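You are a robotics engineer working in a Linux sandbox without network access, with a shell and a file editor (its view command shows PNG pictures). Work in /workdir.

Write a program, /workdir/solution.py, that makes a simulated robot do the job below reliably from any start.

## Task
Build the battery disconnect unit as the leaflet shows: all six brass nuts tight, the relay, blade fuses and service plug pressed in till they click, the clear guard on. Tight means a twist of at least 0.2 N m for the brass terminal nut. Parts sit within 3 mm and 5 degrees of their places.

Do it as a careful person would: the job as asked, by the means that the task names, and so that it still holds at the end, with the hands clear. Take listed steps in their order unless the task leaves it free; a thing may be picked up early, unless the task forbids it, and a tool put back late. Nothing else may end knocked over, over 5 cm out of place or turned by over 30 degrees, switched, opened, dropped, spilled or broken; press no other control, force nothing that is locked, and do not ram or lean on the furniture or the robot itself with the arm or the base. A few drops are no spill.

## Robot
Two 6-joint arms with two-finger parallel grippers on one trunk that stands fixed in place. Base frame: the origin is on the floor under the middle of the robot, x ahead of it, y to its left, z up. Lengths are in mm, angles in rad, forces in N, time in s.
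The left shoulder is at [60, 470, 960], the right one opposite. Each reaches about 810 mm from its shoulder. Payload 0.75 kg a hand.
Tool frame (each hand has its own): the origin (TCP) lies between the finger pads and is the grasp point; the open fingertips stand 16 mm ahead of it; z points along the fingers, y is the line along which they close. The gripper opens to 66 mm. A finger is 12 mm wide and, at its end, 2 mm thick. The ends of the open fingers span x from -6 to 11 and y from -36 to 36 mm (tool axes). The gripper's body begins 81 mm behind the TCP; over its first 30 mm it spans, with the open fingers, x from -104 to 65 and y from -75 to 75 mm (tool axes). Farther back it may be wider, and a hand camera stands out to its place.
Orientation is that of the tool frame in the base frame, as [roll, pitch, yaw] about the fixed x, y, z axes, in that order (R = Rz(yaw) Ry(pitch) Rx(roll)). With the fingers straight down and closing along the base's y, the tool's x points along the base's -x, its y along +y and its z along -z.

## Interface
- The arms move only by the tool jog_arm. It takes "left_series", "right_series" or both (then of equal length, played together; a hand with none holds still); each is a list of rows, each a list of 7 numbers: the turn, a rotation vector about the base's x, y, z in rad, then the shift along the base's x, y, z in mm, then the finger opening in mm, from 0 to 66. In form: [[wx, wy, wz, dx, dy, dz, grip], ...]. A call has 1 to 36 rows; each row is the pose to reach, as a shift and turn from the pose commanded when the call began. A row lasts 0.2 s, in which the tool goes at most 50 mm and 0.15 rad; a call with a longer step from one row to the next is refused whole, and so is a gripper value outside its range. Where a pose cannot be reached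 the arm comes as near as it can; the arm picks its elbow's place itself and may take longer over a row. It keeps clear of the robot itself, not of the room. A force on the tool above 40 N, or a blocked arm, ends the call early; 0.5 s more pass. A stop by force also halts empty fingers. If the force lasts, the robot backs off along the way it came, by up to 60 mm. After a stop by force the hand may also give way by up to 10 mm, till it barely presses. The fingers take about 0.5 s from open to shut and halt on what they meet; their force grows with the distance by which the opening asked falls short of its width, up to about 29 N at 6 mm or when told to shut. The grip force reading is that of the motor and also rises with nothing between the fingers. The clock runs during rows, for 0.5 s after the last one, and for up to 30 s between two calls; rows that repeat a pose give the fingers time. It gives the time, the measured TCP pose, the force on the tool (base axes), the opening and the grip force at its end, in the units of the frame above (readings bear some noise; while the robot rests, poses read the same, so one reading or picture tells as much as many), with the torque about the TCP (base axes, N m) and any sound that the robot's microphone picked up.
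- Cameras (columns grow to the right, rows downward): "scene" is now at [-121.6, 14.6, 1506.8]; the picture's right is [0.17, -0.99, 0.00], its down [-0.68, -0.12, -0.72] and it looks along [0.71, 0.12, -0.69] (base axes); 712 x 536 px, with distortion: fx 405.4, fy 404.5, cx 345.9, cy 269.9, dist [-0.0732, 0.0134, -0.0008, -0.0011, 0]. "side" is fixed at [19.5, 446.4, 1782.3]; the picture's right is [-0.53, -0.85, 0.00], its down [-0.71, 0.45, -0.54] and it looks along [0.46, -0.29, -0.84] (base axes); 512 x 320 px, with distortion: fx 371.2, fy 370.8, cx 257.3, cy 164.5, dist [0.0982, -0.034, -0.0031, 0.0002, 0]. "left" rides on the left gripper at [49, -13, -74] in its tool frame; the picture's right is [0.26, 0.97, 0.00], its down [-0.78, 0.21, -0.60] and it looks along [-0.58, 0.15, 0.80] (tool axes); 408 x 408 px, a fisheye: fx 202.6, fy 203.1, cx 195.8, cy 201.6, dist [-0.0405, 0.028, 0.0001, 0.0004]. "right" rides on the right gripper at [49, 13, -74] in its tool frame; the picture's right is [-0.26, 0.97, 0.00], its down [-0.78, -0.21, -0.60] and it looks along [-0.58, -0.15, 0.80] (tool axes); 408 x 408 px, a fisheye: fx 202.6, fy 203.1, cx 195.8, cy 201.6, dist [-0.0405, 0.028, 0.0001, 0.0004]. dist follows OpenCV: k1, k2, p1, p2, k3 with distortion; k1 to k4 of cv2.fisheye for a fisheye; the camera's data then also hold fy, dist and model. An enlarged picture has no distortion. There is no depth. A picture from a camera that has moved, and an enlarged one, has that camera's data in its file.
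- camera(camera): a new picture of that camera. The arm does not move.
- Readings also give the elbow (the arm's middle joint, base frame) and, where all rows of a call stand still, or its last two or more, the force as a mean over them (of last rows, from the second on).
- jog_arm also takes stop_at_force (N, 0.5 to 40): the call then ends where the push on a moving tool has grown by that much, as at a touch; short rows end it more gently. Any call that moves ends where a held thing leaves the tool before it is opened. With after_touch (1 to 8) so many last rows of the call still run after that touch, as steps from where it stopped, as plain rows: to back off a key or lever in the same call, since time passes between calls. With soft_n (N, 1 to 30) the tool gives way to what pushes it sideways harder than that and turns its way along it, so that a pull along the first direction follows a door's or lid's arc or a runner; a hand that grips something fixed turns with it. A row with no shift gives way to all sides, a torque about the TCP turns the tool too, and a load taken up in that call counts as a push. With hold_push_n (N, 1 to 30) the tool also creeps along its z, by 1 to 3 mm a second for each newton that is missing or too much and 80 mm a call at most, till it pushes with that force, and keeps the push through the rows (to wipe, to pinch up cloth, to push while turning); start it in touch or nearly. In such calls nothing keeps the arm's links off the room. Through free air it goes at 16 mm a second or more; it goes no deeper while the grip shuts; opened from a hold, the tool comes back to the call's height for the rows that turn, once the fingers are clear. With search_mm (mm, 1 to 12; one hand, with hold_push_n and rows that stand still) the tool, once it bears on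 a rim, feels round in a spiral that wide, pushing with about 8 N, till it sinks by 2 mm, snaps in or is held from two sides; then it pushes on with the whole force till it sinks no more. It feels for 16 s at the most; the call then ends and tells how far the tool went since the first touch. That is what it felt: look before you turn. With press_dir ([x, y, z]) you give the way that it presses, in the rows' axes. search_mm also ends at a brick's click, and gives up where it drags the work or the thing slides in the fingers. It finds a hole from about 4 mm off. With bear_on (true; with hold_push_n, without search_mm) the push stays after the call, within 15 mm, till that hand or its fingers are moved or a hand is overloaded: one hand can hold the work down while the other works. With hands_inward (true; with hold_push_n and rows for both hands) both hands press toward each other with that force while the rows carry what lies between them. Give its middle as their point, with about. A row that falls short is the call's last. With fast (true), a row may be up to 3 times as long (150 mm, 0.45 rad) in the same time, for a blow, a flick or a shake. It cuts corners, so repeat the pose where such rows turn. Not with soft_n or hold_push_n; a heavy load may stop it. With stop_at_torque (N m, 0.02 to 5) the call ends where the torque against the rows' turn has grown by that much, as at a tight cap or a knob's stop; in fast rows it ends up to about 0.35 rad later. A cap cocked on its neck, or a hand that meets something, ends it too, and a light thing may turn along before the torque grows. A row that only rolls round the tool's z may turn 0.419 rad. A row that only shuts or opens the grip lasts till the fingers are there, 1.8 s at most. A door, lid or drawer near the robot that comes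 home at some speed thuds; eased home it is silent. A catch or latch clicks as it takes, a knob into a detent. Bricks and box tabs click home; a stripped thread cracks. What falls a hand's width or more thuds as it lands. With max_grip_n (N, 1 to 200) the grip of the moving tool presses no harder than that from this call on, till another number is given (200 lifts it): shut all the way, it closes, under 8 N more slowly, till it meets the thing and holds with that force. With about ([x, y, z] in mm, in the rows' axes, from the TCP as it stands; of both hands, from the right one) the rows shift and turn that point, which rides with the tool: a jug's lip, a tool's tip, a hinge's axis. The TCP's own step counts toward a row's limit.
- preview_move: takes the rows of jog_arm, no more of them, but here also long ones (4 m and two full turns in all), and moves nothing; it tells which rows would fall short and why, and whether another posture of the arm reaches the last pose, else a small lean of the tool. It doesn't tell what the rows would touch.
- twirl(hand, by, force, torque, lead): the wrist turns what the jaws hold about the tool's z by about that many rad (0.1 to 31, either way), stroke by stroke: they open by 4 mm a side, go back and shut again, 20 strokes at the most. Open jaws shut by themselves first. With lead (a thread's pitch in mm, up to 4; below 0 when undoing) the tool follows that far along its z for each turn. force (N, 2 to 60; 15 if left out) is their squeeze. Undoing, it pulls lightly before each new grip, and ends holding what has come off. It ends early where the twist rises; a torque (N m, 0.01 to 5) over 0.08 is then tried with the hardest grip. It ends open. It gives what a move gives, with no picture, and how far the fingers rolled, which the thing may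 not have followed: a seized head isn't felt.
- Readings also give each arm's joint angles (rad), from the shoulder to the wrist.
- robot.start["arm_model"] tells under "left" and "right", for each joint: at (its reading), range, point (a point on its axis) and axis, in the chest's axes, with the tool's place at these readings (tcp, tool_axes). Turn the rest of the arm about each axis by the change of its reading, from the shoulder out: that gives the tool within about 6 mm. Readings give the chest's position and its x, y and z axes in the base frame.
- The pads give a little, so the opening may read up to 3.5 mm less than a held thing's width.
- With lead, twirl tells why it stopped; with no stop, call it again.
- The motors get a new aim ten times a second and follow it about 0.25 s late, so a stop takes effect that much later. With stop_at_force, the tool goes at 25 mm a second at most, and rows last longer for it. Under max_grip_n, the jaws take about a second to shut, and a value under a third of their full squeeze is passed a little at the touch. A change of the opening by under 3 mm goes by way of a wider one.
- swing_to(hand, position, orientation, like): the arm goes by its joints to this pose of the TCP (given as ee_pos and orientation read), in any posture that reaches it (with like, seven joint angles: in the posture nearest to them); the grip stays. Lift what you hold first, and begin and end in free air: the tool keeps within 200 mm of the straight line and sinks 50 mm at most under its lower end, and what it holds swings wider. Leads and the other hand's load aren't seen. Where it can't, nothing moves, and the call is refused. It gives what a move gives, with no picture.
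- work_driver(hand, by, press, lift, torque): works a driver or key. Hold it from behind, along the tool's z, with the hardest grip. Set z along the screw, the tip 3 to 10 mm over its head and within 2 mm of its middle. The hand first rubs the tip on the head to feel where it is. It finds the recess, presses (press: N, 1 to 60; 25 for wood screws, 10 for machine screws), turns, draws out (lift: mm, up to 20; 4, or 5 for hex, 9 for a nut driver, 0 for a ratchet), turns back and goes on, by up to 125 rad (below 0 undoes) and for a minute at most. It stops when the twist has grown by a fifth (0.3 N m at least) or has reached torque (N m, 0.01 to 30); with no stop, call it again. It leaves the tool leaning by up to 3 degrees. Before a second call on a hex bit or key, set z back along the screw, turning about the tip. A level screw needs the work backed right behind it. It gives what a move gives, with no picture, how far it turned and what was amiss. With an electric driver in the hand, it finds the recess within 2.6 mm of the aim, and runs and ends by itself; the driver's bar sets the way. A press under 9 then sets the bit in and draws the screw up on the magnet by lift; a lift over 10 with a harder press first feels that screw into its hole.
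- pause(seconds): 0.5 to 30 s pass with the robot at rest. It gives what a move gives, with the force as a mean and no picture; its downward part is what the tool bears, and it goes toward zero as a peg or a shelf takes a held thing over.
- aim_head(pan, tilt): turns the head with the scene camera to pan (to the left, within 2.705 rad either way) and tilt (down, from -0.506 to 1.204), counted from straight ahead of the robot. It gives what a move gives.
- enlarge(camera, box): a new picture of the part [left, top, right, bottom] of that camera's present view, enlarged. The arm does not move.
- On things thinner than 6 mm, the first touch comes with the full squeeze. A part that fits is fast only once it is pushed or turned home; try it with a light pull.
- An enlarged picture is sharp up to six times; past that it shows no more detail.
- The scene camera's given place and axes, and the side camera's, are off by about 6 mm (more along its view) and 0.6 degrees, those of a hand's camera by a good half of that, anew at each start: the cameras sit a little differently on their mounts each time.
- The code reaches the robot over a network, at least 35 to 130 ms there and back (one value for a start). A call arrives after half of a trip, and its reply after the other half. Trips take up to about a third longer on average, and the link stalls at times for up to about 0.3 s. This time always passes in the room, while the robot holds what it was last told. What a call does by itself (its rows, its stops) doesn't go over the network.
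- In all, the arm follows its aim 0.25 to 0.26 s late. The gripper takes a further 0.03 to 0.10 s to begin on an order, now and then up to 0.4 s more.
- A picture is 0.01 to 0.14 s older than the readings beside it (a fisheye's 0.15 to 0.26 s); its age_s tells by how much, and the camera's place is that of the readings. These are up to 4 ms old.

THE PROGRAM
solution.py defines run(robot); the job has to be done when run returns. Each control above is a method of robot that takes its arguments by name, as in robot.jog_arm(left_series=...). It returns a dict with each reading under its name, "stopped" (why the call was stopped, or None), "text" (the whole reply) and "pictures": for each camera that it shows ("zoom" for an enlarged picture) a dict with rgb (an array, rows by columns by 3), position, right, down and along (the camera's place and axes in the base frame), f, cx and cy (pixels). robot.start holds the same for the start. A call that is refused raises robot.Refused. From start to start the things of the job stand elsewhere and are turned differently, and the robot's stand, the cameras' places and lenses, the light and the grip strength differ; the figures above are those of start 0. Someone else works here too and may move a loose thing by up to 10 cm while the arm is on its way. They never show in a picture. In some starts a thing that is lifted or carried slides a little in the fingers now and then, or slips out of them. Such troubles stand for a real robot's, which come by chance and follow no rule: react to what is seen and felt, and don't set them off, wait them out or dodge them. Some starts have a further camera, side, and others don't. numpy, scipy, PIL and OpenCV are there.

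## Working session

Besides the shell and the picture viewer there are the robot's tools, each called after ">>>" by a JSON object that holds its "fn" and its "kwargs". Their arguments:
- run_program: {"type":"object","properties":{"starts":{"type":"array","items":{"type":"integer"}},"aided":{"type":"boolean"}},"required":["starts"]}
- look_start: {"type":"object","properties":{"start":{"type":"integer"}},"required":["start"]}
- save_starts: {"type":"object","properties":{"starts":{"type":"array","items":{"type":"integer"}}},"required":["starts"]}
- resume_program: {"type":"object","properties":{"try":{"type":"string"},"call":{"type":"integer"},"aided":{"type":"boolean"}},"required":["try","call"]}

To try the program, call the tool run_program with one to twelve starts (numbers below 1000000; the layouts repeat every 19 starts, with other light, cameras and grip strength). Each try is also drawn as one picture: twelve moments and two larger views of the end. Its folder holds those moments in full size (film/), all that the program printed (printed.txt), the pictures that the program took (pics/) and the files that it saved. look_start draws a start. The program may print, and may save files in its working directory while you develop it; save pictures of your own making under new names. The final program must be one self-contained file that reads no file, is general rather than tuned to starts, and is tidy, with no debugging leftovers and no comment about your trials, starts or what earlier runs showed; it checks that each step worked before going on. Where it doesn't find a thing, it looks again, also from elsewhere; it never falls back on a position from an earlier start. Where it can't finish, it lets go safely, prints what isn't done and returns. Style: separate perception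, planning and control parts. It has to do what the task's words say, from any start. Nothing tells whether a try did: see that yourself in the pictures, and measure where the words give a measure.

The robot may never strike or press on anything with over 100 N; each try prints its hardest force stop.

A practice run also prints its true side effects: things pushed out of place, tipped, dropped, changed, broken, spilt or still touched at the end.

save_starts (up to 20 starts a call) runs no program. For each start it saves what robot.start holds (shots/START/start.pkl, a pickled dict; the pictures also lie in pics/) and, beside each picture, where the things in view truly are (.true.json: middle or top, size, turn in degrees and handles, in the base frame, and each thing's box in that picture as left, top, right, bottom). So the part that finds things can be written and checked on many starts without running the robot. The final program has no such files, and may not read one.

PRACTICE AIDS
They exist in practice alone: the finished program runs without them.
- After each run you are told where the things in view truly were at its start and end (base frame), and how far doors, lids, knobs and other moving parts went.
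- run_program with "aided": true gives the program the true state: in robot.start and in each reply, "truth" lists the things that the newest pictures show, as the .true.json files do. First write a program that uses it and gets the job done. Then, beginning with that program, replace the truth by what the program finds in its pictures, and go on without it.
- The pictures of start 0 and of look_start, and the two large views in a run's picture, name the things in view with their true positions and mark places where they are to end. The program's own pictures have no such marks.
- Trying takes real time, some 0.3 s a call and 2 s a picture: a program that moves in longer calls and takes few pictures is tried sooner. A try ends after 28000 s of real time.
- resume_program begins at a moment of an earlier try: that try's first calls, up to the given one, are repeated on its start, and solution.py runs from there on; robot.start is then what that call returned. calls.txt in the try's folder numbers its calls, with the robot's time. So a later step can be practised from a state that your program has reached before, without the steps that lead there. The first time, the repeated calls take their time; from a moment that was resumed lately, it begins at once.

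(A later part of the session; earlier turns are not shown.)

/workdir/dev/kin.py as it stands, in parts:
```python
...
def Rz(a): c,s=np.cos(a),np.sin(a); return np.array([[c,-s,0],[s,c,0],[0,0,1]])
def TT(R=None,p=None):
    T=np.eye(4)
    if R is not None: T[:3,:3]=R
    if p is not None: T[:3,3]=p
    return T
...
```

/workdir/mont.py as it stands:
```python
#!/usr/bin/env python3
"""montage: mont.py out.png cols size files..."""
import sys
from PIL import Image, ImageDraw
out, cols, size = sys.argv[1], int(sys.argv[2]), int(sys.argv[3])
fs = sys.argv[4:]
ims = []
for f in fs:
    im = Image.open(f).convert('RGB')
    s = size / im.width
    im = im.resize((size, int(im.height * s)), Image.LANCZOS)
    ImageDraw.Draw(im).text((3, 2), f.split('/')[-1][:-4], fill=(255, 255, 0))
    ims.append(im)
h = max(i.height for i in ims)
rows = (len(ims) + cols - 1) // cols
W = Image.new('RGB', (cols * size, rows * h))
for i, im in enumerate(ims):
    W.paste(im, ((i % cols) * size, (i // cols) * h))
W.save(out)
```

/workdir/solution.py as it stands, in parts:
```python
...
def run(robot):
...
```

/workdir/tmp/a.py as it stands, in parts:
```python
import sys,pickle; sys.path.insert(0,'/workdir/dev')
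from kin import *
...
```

>>> {"fn": "run_program", "kwargs": {"starts": [0,4,8,10], "aided": true}}

```text
start 0: the program ran to its end; ended at 7 s after 21 calls; force stops 0; side effects: none; picture: runs/005_start0/film.png
truly, at the start (base frame, mm): disconnect unit chassis middle [588.0, 76.0, 778.0], turned -88.0 degrees; contactor middle [703.0, -162.0, 773.0], turned -90.0 degrees; contactor middle [703.0, -298.0, 773.0], turned -90.0 degrees; main fuse middle [566.0, -408.0, 753.0], turned 20.0 degrees; current sensor middle [628.0, -298.0, 768.0], turned -90.0 degrees; barrier plate middle [569.0, 380.0, 780.0], turned -90.0 degrees; precharge resistor middle [428.0, -198.0, 757.0], turned -83.0 degrees; clear touch guard middle [676.0, 380.0, 795.0], turned -90.0 degrees; brass terminal nut middle [553.0, 530.0, 751.0], turned -11.0 degrees; brass terminal nut middle [473.0, 260.0, 756.0], turned 155.0 degrees; brass terminal nut middle [412.0, 151.0, 748.0], turned -79.0 degrees; brass terminal nut middle [466.0, 530.0, 749.0], turned -82.0 degrees; brass terminal nut middle [398.0, 313.0, 748.0], turned 39.0 degrees; brass terminal nut middle [417.0, 553.0, 748.0], turned -175.0 degrees; precharge relay middle [764.0, -340.0, 758.0], turned -170.0 degrees; yellow blade fuse middle [421.0, -279.0, 752.0], turned 0.0 degrees
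truly, at the end (base frame, mm): disconnect unit chassis middle [588.0, 76.0, 778.0], turned -88.0 degrees; contactor middle [703.0, -162.0, 773.0], turned -90.0 degrees; contactor middle [703.0, -298.0, 773.0], turned -90.0 degrees; main fuse middle [566.0, -408.0, 753.0], turned 20.0 degrees; current sensor middle [628.0, -298.0, 768.0], turned -90.0 degrees; barrier plate middle [569.0, 380.0, 780.0], turned -90.0 degrees; precharge resistor middle [428.0, -198.0, 757.0], turned -83.0 degrees; clear touch guard middle [676.0, 380.0, 795.0], turned -90.0 degrees; brass terminal nut middle [553.0, 530.0, 751.0], turned -11.0 degrees; brass terminal nut middle [473.0, 260.0, 756.0], turned 155.0 degrees; brass terminal nut middle [412.0, 151.0, 748.0], turned -79.0 degrees; brass terminal nut middle [466.0, 530.0, 749.0], turned -82.0 degrees; brass terminal nut middle [398.0, 313.0, 748.0], turned 39.0 degrees; brass terminal nut middle [417.0, 553.0, 748.0], turned -175.0 degrees; precharge relay middle [764.0, -340.0, 758.0], turned -170.0 degrees; yellow blade fuse middle [421.0, -279.0, 752.0], turned 0.0 degrees
6 3 25.696024786428097 645.8817417629873 182.22810922868985 366.16563193665297

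start 4: the program ran to its end; ended at 6 s after 15 calls; force stops 0; side effects: none; picture: runs/005_start4/film.png
truly, at the start (base frame, mm): disconnect unit chassis middle [492.0, -28.0, 778.0], turned -90.0 degrees; contactor middle [603.0, -262.0, 773.0], turned -90.0 degrees; contactor middle [705.0, -361.0, 765.0], turned -53.0 degrees; main fuse middle [528.0, -262.0, 764.0], turned -90.0 degrees; current sensor middle [361.0, -455.0, 759.0], turned -179.0 degrees; barrier plate middle [469.0, 280.0, 780.0], turned -90.0 degrees; precharge resistor middle [351.0, -80.0, 749.0], turned 98.0 degrees; clear touch guard middle [656.0, 312.0, 795.0], turned 156.0 degrees; brass terminal nut middle [310.0, 168.0, 749.0], turned 11.0 degrees; brass terminal nut middle [426.0, 182.0, 756.0], turned 160.0 degrees; brass terminal nut middle [294.0, 246.0, 748.0], turned 121.0 degrees; brass terminal nut middle [319.0, 16.0, 748.0], turned 157.0 degrees; brass terminal nut middle [301.0, 335.0, 752.0], turned 92.0 degrees; brass terminal nut middle [523.0, 172.0, 756.0], turned -82.0 degrees; precharge relay middle [373.0, -295.0, 763.0], turned 52.0 degrees; yellow blade fuse middle [532.0, -494.0, 744.0], turned 129.0 degrees
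truly, at the end (base frame, mm): disconnect unit chassis middle [492.0, -28.0, 778.0], turned -90.0 degrees; contactor middle [603.0, -262.0, 773.0], turned -90.0 degrees; contactor middle [705.0, -361.0, 765.0], turned -53.0 degrees; main fuse middle [528.0, -262.0, 764.0], turned -90.0 degrees; current sensor middle [361.0, -455.0, 759.0], turned -179.0 degrees; barrier plate middle [469.0, 280.0, 780.0], turned -90.0 degrees; precharge resistor middle [351.0, -80.0, 749.0], turned 98.0 degrees; clear touch guard middle [656.0, 312.0, 795.0], turned 156.0 degrees; brass terminal nut middle [310.0, 168.0, 749.0], turned 11.0 degrees; brass terminal nut middle [426.0, 182.0, 756.0], turned 160.0 degrees; brass terminal nut middle [294.0, 246.0, 748.0], turned 121.0 degrees; brass terminal nut middle [319.0, 16.0, 748.0], turned 157.0 degrees; brass terminal nut middle [301.0, 335.0, 752.0], turned 92.0 degrees; brass terminal nut middle [523.0, 172.0, 756.0], turned -82.0 degrees; precharge relay middle [373.0, -295.0, 763.0], turned 52.0 degrees; yellow blade fuse middle [532.0, -494.0, 744.0], turned 129.0 degrees
6 2 65.31994960405069 609.2124811835043 193.5657914795438 354.83088346479167

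start 8: the program ran to its end; ended at 6 s after 13 calls; force stops 0; side effects: none; picture: runs/005_start8/film.png
truly, at the start (base frame, mm): disconnect unit chassis middle [577.0, 18.0, 778.0], turned -90.0 degrees; contactor middle [703.0, -212.0, 773.0], turned -90.0 degrees; contactor middle [768.0, -358.0, 770.0], turned -167.0 degrees; main fuse middle [558.0, -452.0, 753.0], turned -165.0 degrees; current sensor middle [628.0, -348.0, 768.0], turned -90.0 degrees; barrier plate middle [569.0, 330.0, 780.0], turned -90.0 degrees; precharge resistor middle [611.0, -208.0, 757.0], turned 141.0 degrees; clear touch guard middle [736.0, 348.0, 795.0], turned 169.0 degrees; brass terminal nut middle [406.0, 255.0, 748.0], turned 142.0 degrees; brass terminal nut middle [397.0, 132.0, 748.0], turned -120.0 degrees; brass terminal nut middle [522.0, 293.0, 756.0], turned 22.0 degrees; brass terminal nut middle [470.0, 194.0, 756.0], turned 19.0 degrees; brass terminal nut middle [424.0, 46.0, 748.0], turned -113.0 degrees; brass terminal nut middle [516.0, 484.0, 752.0], turned 7.0 degrees; precharge relay middle [510.0, -337.0, 766.0], turned 170.0 degrees; yellow blade fuse middle [465.0, -323.0, 752.0], turned -8.0 degrees
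truly, at the end (base frame, mm): disconnect unit chassis middle [577.0, 18.0, 778.0], turned -90.0 degrees; contactor middle [703.0, -212.0, 773.0], turned -90.0 degrees; contactor middle [768.0, -358.0, 770.0], turned -167.0 degrees; main fuse middle [558.0, -452.0, 753.0], turned -165.0 degrees; current sensor middle [628.0, -348.0, 768.0], turned -90.0 degrees; barrier plate middle [569.0, 330.0, 780.0], turned -90.0 degrees; precharge resistor middle [611.0, -208.0, 757.0], turned 141.0 degrees; clear touch guard middle [736.0, 348.0, 795.0], turned 169.0 degrees; brass terminal nut middle [406.0, 255.0, 748.0], turned 142.0 degrees; brass terminal nut middle [397.0, 132.0, 748.0], turned -120.0 degrees; brass terminal nut middle [522.0, 293.0, 756.0], turned 22.0 degrees; brass terminal nut middle [470.0, 194.0, 756.0], turned 19.0 degrees; brass terminal nut middle [424.0, 46.0, 748.0], turned -113.0 degrees; brass terminal nut middle [516.0, 484.0, 752.0], turned 7.0 degrees; precharge relay middle [510.0, -337.0, 766.0], turned 170.0 degrees; yellow blade fuse middle [465.0, -323.0, 752.0], turned -8.0 degrees
5 2 99.34716396986528 576.6255367807762 203.05607172576126 344.7099144174314

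start 10: the program ran to its end; ended at 6 s after 13 calls; force stops 0; side effects: none; picture: runs/005_start10/film.png
truly, at the start (base frame, mm): disconnect unit chassis middle [550.0, 98.0, 778.0], turned 176.0 degrees; contactor middle [729.0, -299.0, 765.0], turned 78.0 degrees; contactor middle [659.0, -339.0, 773.0], turned -87.0 degrees; main fuse middle [603.0, -49.0, 753.0], turned -160.0 degrees; current sensor middle [578.0, -298.0, 768.0], turned -90.0 degrees; barrier plate middle [519.0, 380.0, 780.0], turned -90.0 degrees; precharge resistor middle [458.0, -61.0, 749.0], turned -11.0 degrees; clear touch guard middle [626.0, 380.0, 795.0], turned -90.0 degrees; brass terminal nut middle [374.0, 297.0, 756.0], turned -169.0 degrees; brass terminal nut middle [363.0, 433.0, 749.0], turned -146.0 degrees; brass terminal nut middle [539.0, 542.0, 748.0], turned -14.0 degrees; brass terminal nut middle [483.0, 407.0, 756.0], turned -21.0 degrees; brass terminal nut middle [473.0, 306.0, 756.0], turned -79.0 degrees; brass terminal nut middle [370.0, -38.0, 748.0], turned 169.0 degrees; precharge relay middle [488.0, -388.0, 758.0], turned 118.0 degrees; yellow blade fuse middle [434.0, -141.0, 766.0], turned -134.0 degrees
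truly, at the end (base frame, mm): disconnect unit chassis middle [550.0, 98.0, 778.0], turned 176.0 degrees; contactor middle [729.0, -299.0, 765.0], turned 78.0 degrees; contactor middle [659.0, -339.0, 773.0], turned -87.0 degrees; main fuse middle [603.0, -49.0, 753.0], turned -160.0 degrees; current sensor middle [578.0, -298.0, 768.0], turned -90.0 degrees; barrier plate middle [519.0, 380.0, 780.0], turned -90.0 degrees; precharge resistor middle [458.0, -61.0, 749.0], turned -11.0 degrees; clear touch guard middle [626.0, 380.0, 795.0], turned -90.0 degrees; brass terminal nut middle [374.0, 297.0, 756.0], turned -169.0 degrees; brass terminal nut middle [363.0, 433.0, 749.0], turned -146.0 degrees; brass terminal nut middle [539.0, 542.0, 748.0], turned -14.0 degrees; brass terminal nut middle [483.0, 407.0, 756.0], turned -21.0 degrees; brass terminal nut middle [473.0, 306.0, 756.0], turned -79.0 degrees; brass terminal nut middle [370.0, -38.0, 748.0], turned 169.0 degrees; precharge relay middle [488.0, -388.0, 758.0], turned 118.0 degrees; yellow blade fuse middle [434.0, -141.0, 766.0], turned -134.0 degrees
5 2 101.15317267398325 575.2847027005782 203.4442022702715 343.9684956999151
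```

```bash
cd /workdir; ls -la --time-style=full-iso runs/*/log.pkl; df -h /workdir | tail -1
```

```text
-rw-r--r-- 1 agent agent   220805 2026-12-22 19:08:48.984456007 +0000 runs/003_start0/log.pkl
-rw-r--r-- 1 agent agent 24578272 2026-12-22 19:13:15.376225031 +0000 runs/005_start0/log.pkl
-rw-r--r-- 1 agent agent 15344291 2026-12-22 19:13:08.948224724 +0000 runs/005_start10/log.pkl
-rw-r--r-- 1 agent agent 17652792 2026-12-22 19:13:08.324224694 +0000 runs/005_start4/log.pkl
-rw-r--r-- 1 agent agent 15344306 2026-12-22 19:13:09.972224773 +0000 runs/005_start8/log.pkl
/dev/vda        252G  1.6G   80G   2% /
```

```bash
cd /workdir; cat > tmp/stitch.py <<'EOF'
import sys,pickle,cv2,numpy as np
def stitch(log):
    zs=[r['pictures']['zoom'] for n,k,r,t in log if n=='enlarge' and k['camera']=='scene']
    f=np.median([z['f'] for z in zs])
    ex=[(-z['cx']/z['f']*f,-z['cy']/z['f']*f,(z['rgb'].shape[1]-z['cx'])/z['f']*f,(z['rgb'].shape[0]-z['cy'])/z['f']*f) for z in zs]
    x0,y0=min(e[0] for e in ex),min(e[1] for e in ex); x1,y1=max(e[2] for e in ex),max(e[3] for e in ex)
    W=np.zeros((int(y1-y0),int(x1-x0),3),np.uint8)
    for z in zs:
        s=f/z['f']; M=np.array([[s,0,-z['cx']*s-x0],[0,s,-z['cy']*s-y0]])
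        cv2.warpAffine(z['rgb'],M,W.shape[1::-1],dst=W,flags=cv2.INTER_CUBIC,borderMode=cv2.BORDER_TRANSPARENT)
    return dict(zs[0],rgb=W,f=f,cx=-x0,cy=-y0)
if __name__=='__main__':
    for s in sys.argv[1:]:
        log=pickle.load(open(f'runs/005_start{s}/log.pkl','rb'))
        z=stitch(log); print(s,z['rgb'].shape,z['f'],[ (r['pictures']['zoom']['f'],r['pictures']['zoom']['rgb'].shape) for n,k,r,t in log if n=='enlarge'][:4], z['position'])
        cv2.imwrite(f'tmp/st{s}.png',z['rgb'][...,::-1])
        cv2.imwrite(f'tmp/st{s}_s.png',cv2.resize(z['rgb'][...,::-1],None,fx=.5,fy=.5,interpolation=cv2.INTER_AREA))
EOF
python3 tmp/stitch.py 0 4 8 10; ./mont.py tmp/a.png 1 1500 tmp/st4_s.png tmp/st8_s.png tmp/st10_s.png
```

```text
0 (1171, 3841, 3) 2398.35 [(2271.9, (539, 712, 3)), (2394.7, (539, 712, 3)), (2467.0, (539, 712, 3)), (2470.8, (539, 712, 3))] [-1.2500e+02 -1.0000e-01  1.4993e+03]
4 (1026, 3372, 3) 2104.4 [(2003.0, (539, 712, 3)), (2102.8, (539, 712, 3)), (2164.2, (539, 712, 3)), (2164.2, (539, 712, 3))] [-1.2490e+02  1.0000e-01  1.4995e+03]
8 (908, 2984, 3) 1863.4 [(1767.3, (539, 712, 3)), (1865.6, (539, 712, 3)), (1902.8, (539, 712, 3)), (1871.5, (539, 712, 3))] [-124.9   -0.  1499.5]
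10 (901, 2965, 3) 1851.0500000000002 [(1756.9, (539, 712, 3)), (1853.2, (539, 712, 3)), (1890.2, (539, 712, 3)), (1859.1, (539, 712, 3))] [-125.     0.  1499.5]
```

View /workdir/tmp/a.png

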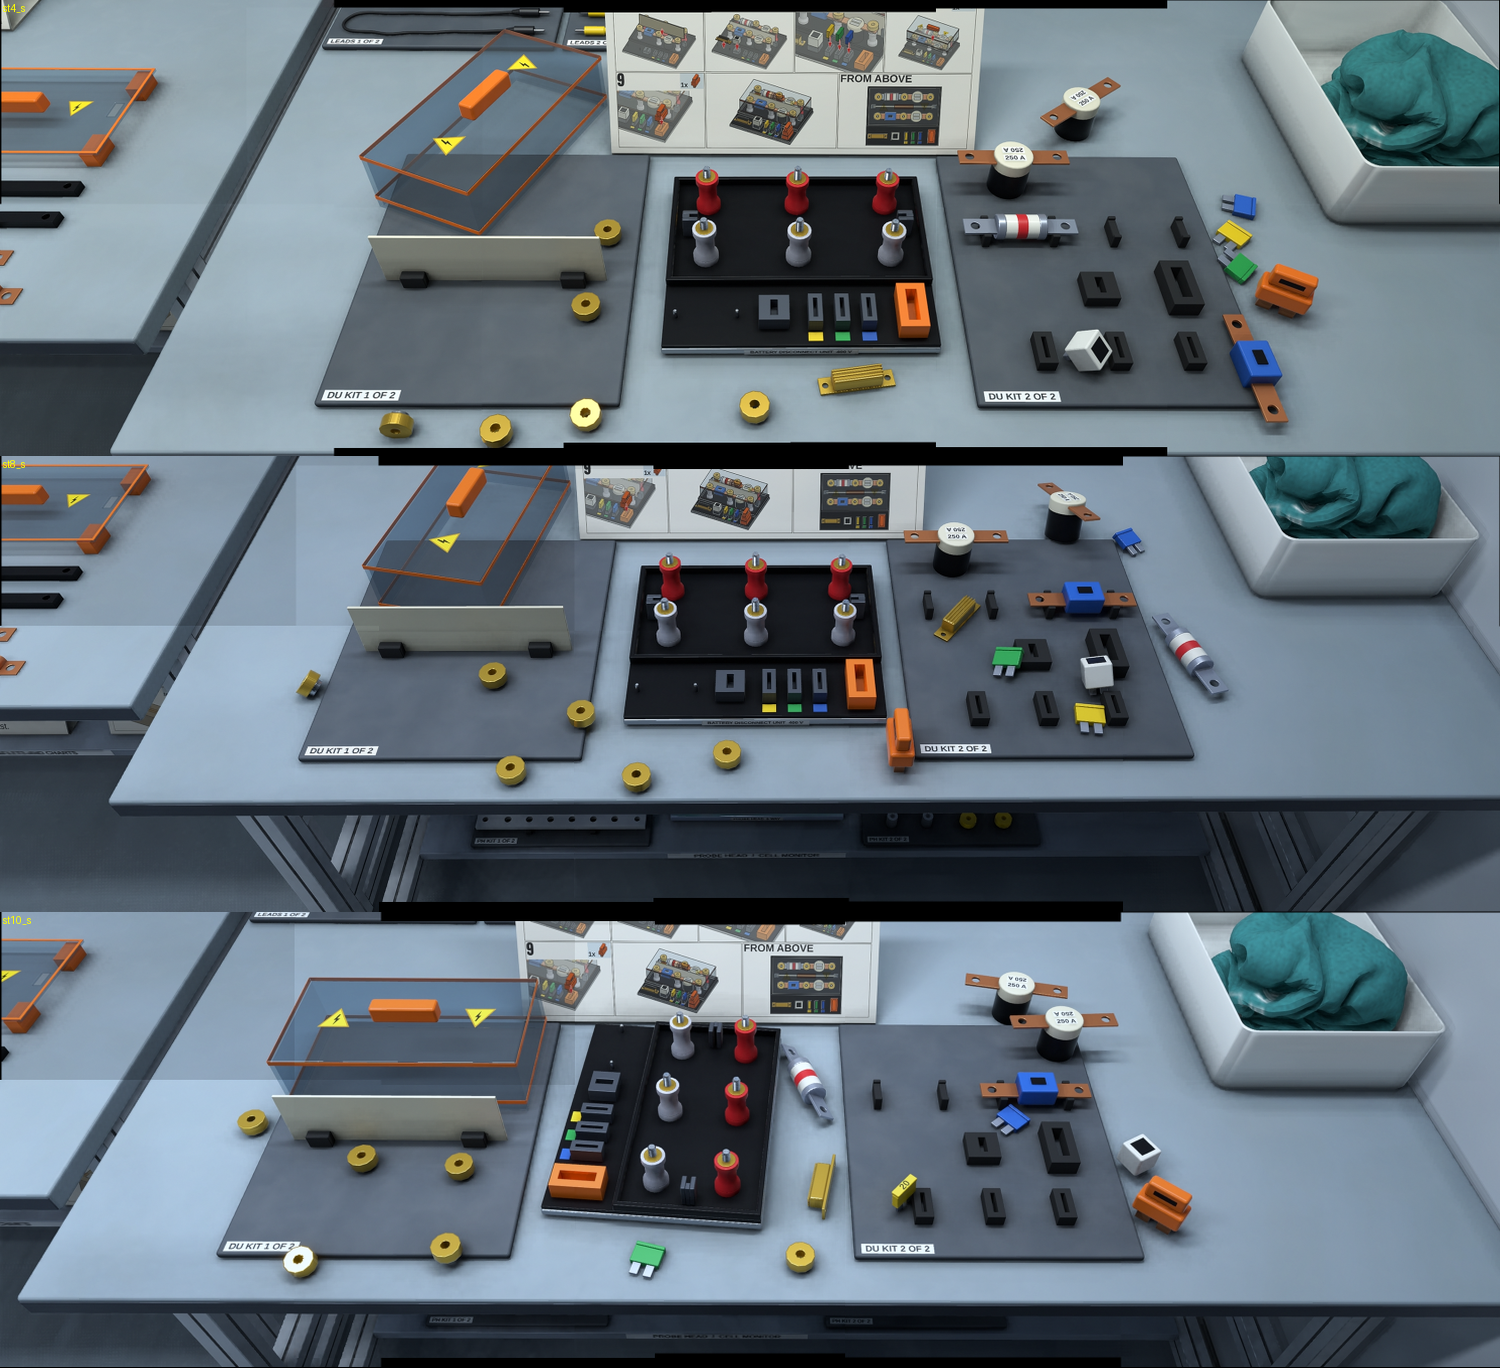

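```bash
cd /workdir; cat > tmp/crop.py <<'EOF'
import sys,cv2,numpy as np
# crop.py out cell cols  file:x:y:half ...
out=sys.argv[1]; cell=int(sys.argv[2]); cols=int(sys.argv[3]); ims=[]
for a in sys.argv[4:]:
    f,x,y,h=a.split(':'); im=cv2.imread(f); x,y,h=float(x),float(y),float(h); s=cell/(2*h)
    ims.append(cv2.warpAffine(im,np.array([[s,0,-(x-h)*s],[0,s,-(y-h)*s]]),(cell,cell),flags=cv2.INTER_CUBIC))
while len(ims)%cols: ims.append(np.zeros_like(ims[0]))
cv2.imwrite(out,np.vstack([np.hstack(ims[i:i+cols]) for i in range(0,len(ims),cols)]))
EOF
python3 - <<'EOF'
import subprocess
k4=3372/1500;k8=2984/1500;k10=2965/1500
A=[(4,396,425,55),(4,1287,290,90),(4,1088,350,70),(4,1236,236,110),(8,310,684-456,45),(8,901,738-456,80),(8,1097,672-456,60),(8,1090,718-456,55),(10,905,1190-912,55),(10,822,1185-912,75),(10,1162,1203-912,75),(10,808,1085-912,100),(4,857,380,100),(4,1020,226,140),(4,1012,168,140),(4,1256,368,140)]
K={4:k4,8:k8,10:k10}
subprocess.run(['python3','tmp/crop.py','tmp/a.png','350','4']+[f'tmp/st{s}.png:{x*K[s]}:{y*K[s]}:{h}' for s,x,y,h in A])
EOF
```

```text
(no output)
```

View /workdir/tmp/a.png

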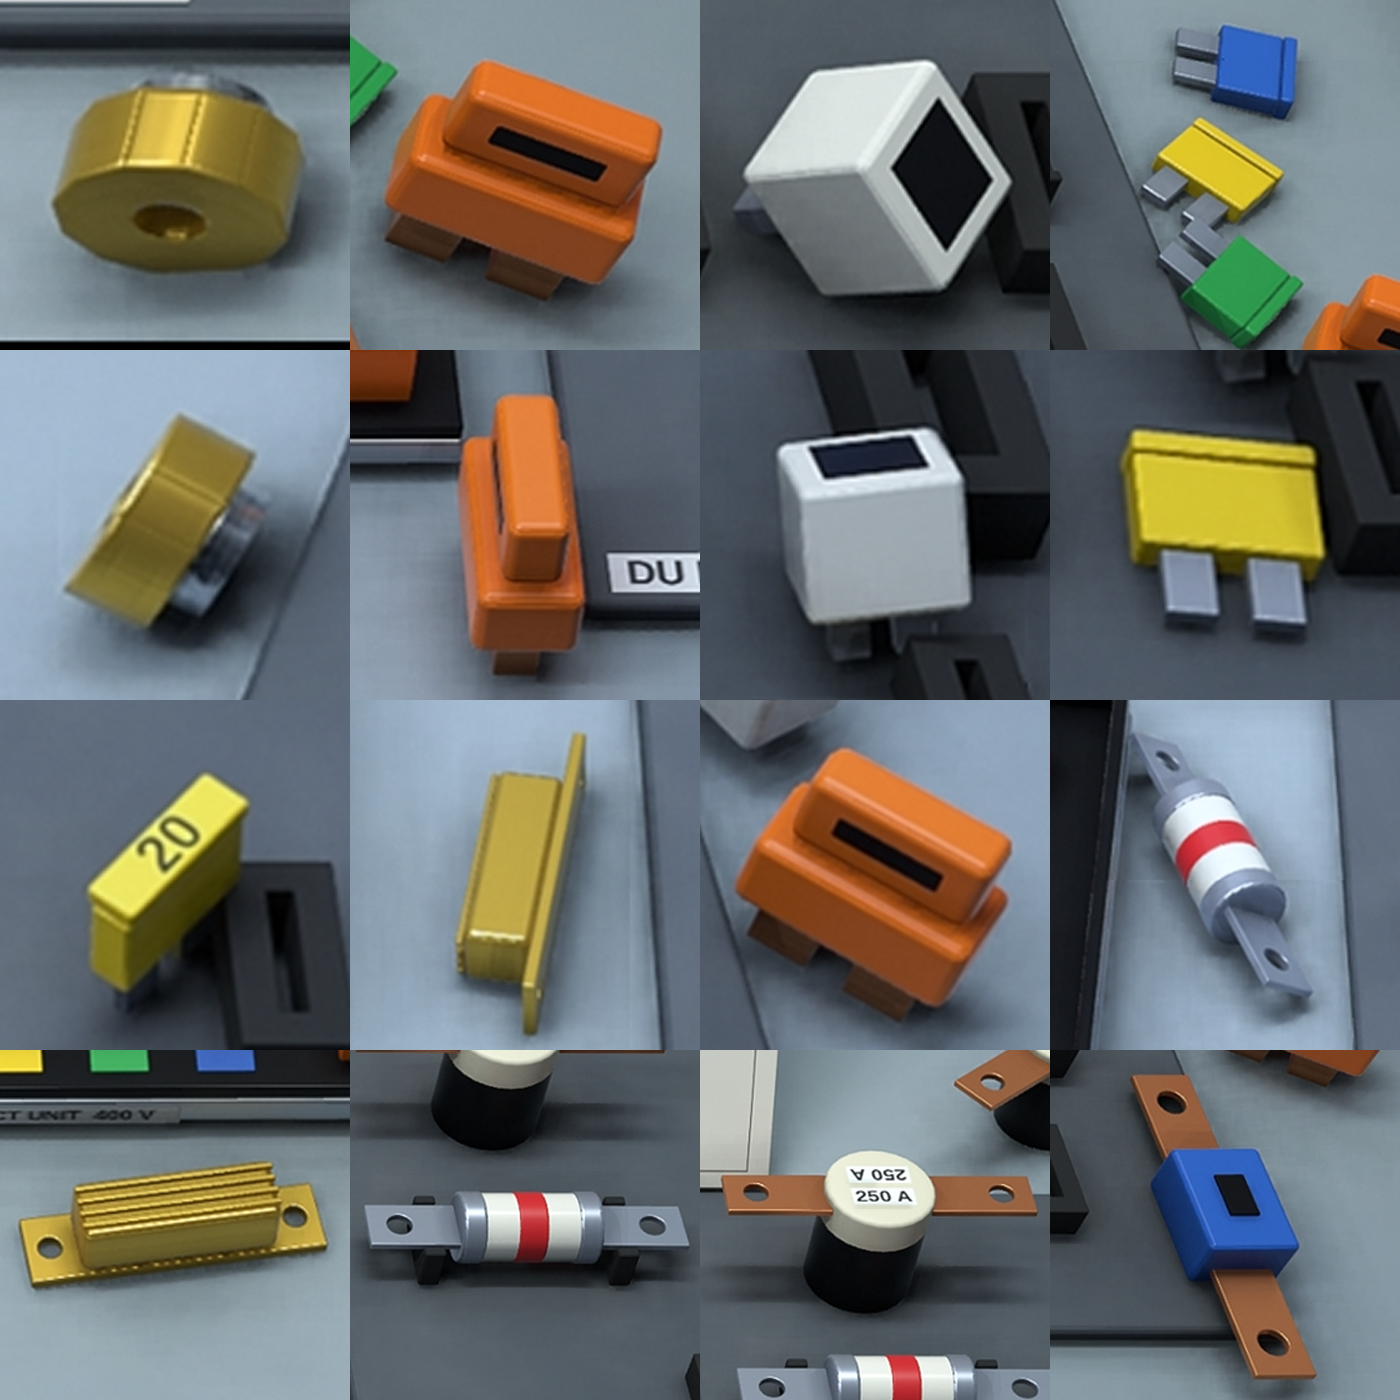

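```bash
cd /workdir
cat > tmp/rect.py <<'EOF'
import sys,pickle,cv2,numpy as np
sys.path.insert(0,'/workdir/tmp'); sys.path.insert(0,'/workdir/dev')
from stitch import stitch
from kin import *
def load(s):
    log=pickle.load(open(f'/workdir/runs/005_start{s}/log.pkl','rb')); return stitch(log),log
def proj(z,P):
    Q=P-z['position']; d=Q@z['along']; return np.stack([Q@z['right']/d*z['f']+z['cx'],Q@z['down']/d*z['f']+z['cy']],-1)
def rect(z,T,x0,x1,y0,y1,h,s=4,gamma=0.6):
    xs=np.arange(x0,x1,1/s); ys=np.arange(y1,y0,-1/s)
    X,Y=np.meshgrid(xs,ys); P=np.stack([X,Y,np.full_like(X,h)],-1)@T[:3,:3].T+T[:3,3]
    uv=proj(z,P).astype(np.float32)
    im=cv2.remap(z['rgb'],uv[...,0],uv[...,1],cv2.INTER_CUBIC)
    im=(255*(im/255.)**gamma).astype(np.uint8)[...,::-1].copy()
    for x in range(int(np.ceil(x0/10))*10,x1,10):
        cv2.line(im,(int((x-x0)*s),0),(int((x-x0)*s),8),(0,255,255)); 
        if x%20==0: cv2.putText(im,str(x),(int((x-x0)*s)-10,20),0,0.4,(0,255,255))
    for y in range(int(np.ceil(y0/10))*10,y1,10):
        cv2.line(im,(0,int((y1-y)*s)),(8,int((y1-y)*s)),(0,255,255)); 
        if y%20==0: cv2.putText(im,str(y),(10,int((y1-y)*s)+4),0,0.4,(0,255,255))
    return im
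if __name__=='__main__':
    z,log=load(4)
    T=TT(Rz(np.radians(-90)),[492,-28,740])
    cv2.imwrite('tmp/a.png',rect(z,T,-150,150,-125,175,0,s=5))
    z,log=load(10)
    T=TT(Rz(np.radians(176)),[550,98,740])
    cv2.imwrite('tmp/b.png',rect(z,T,-210,150,-125,135,0,s=4))
EOF
python3 tmp/rect.py
```

```text
(no output)
```

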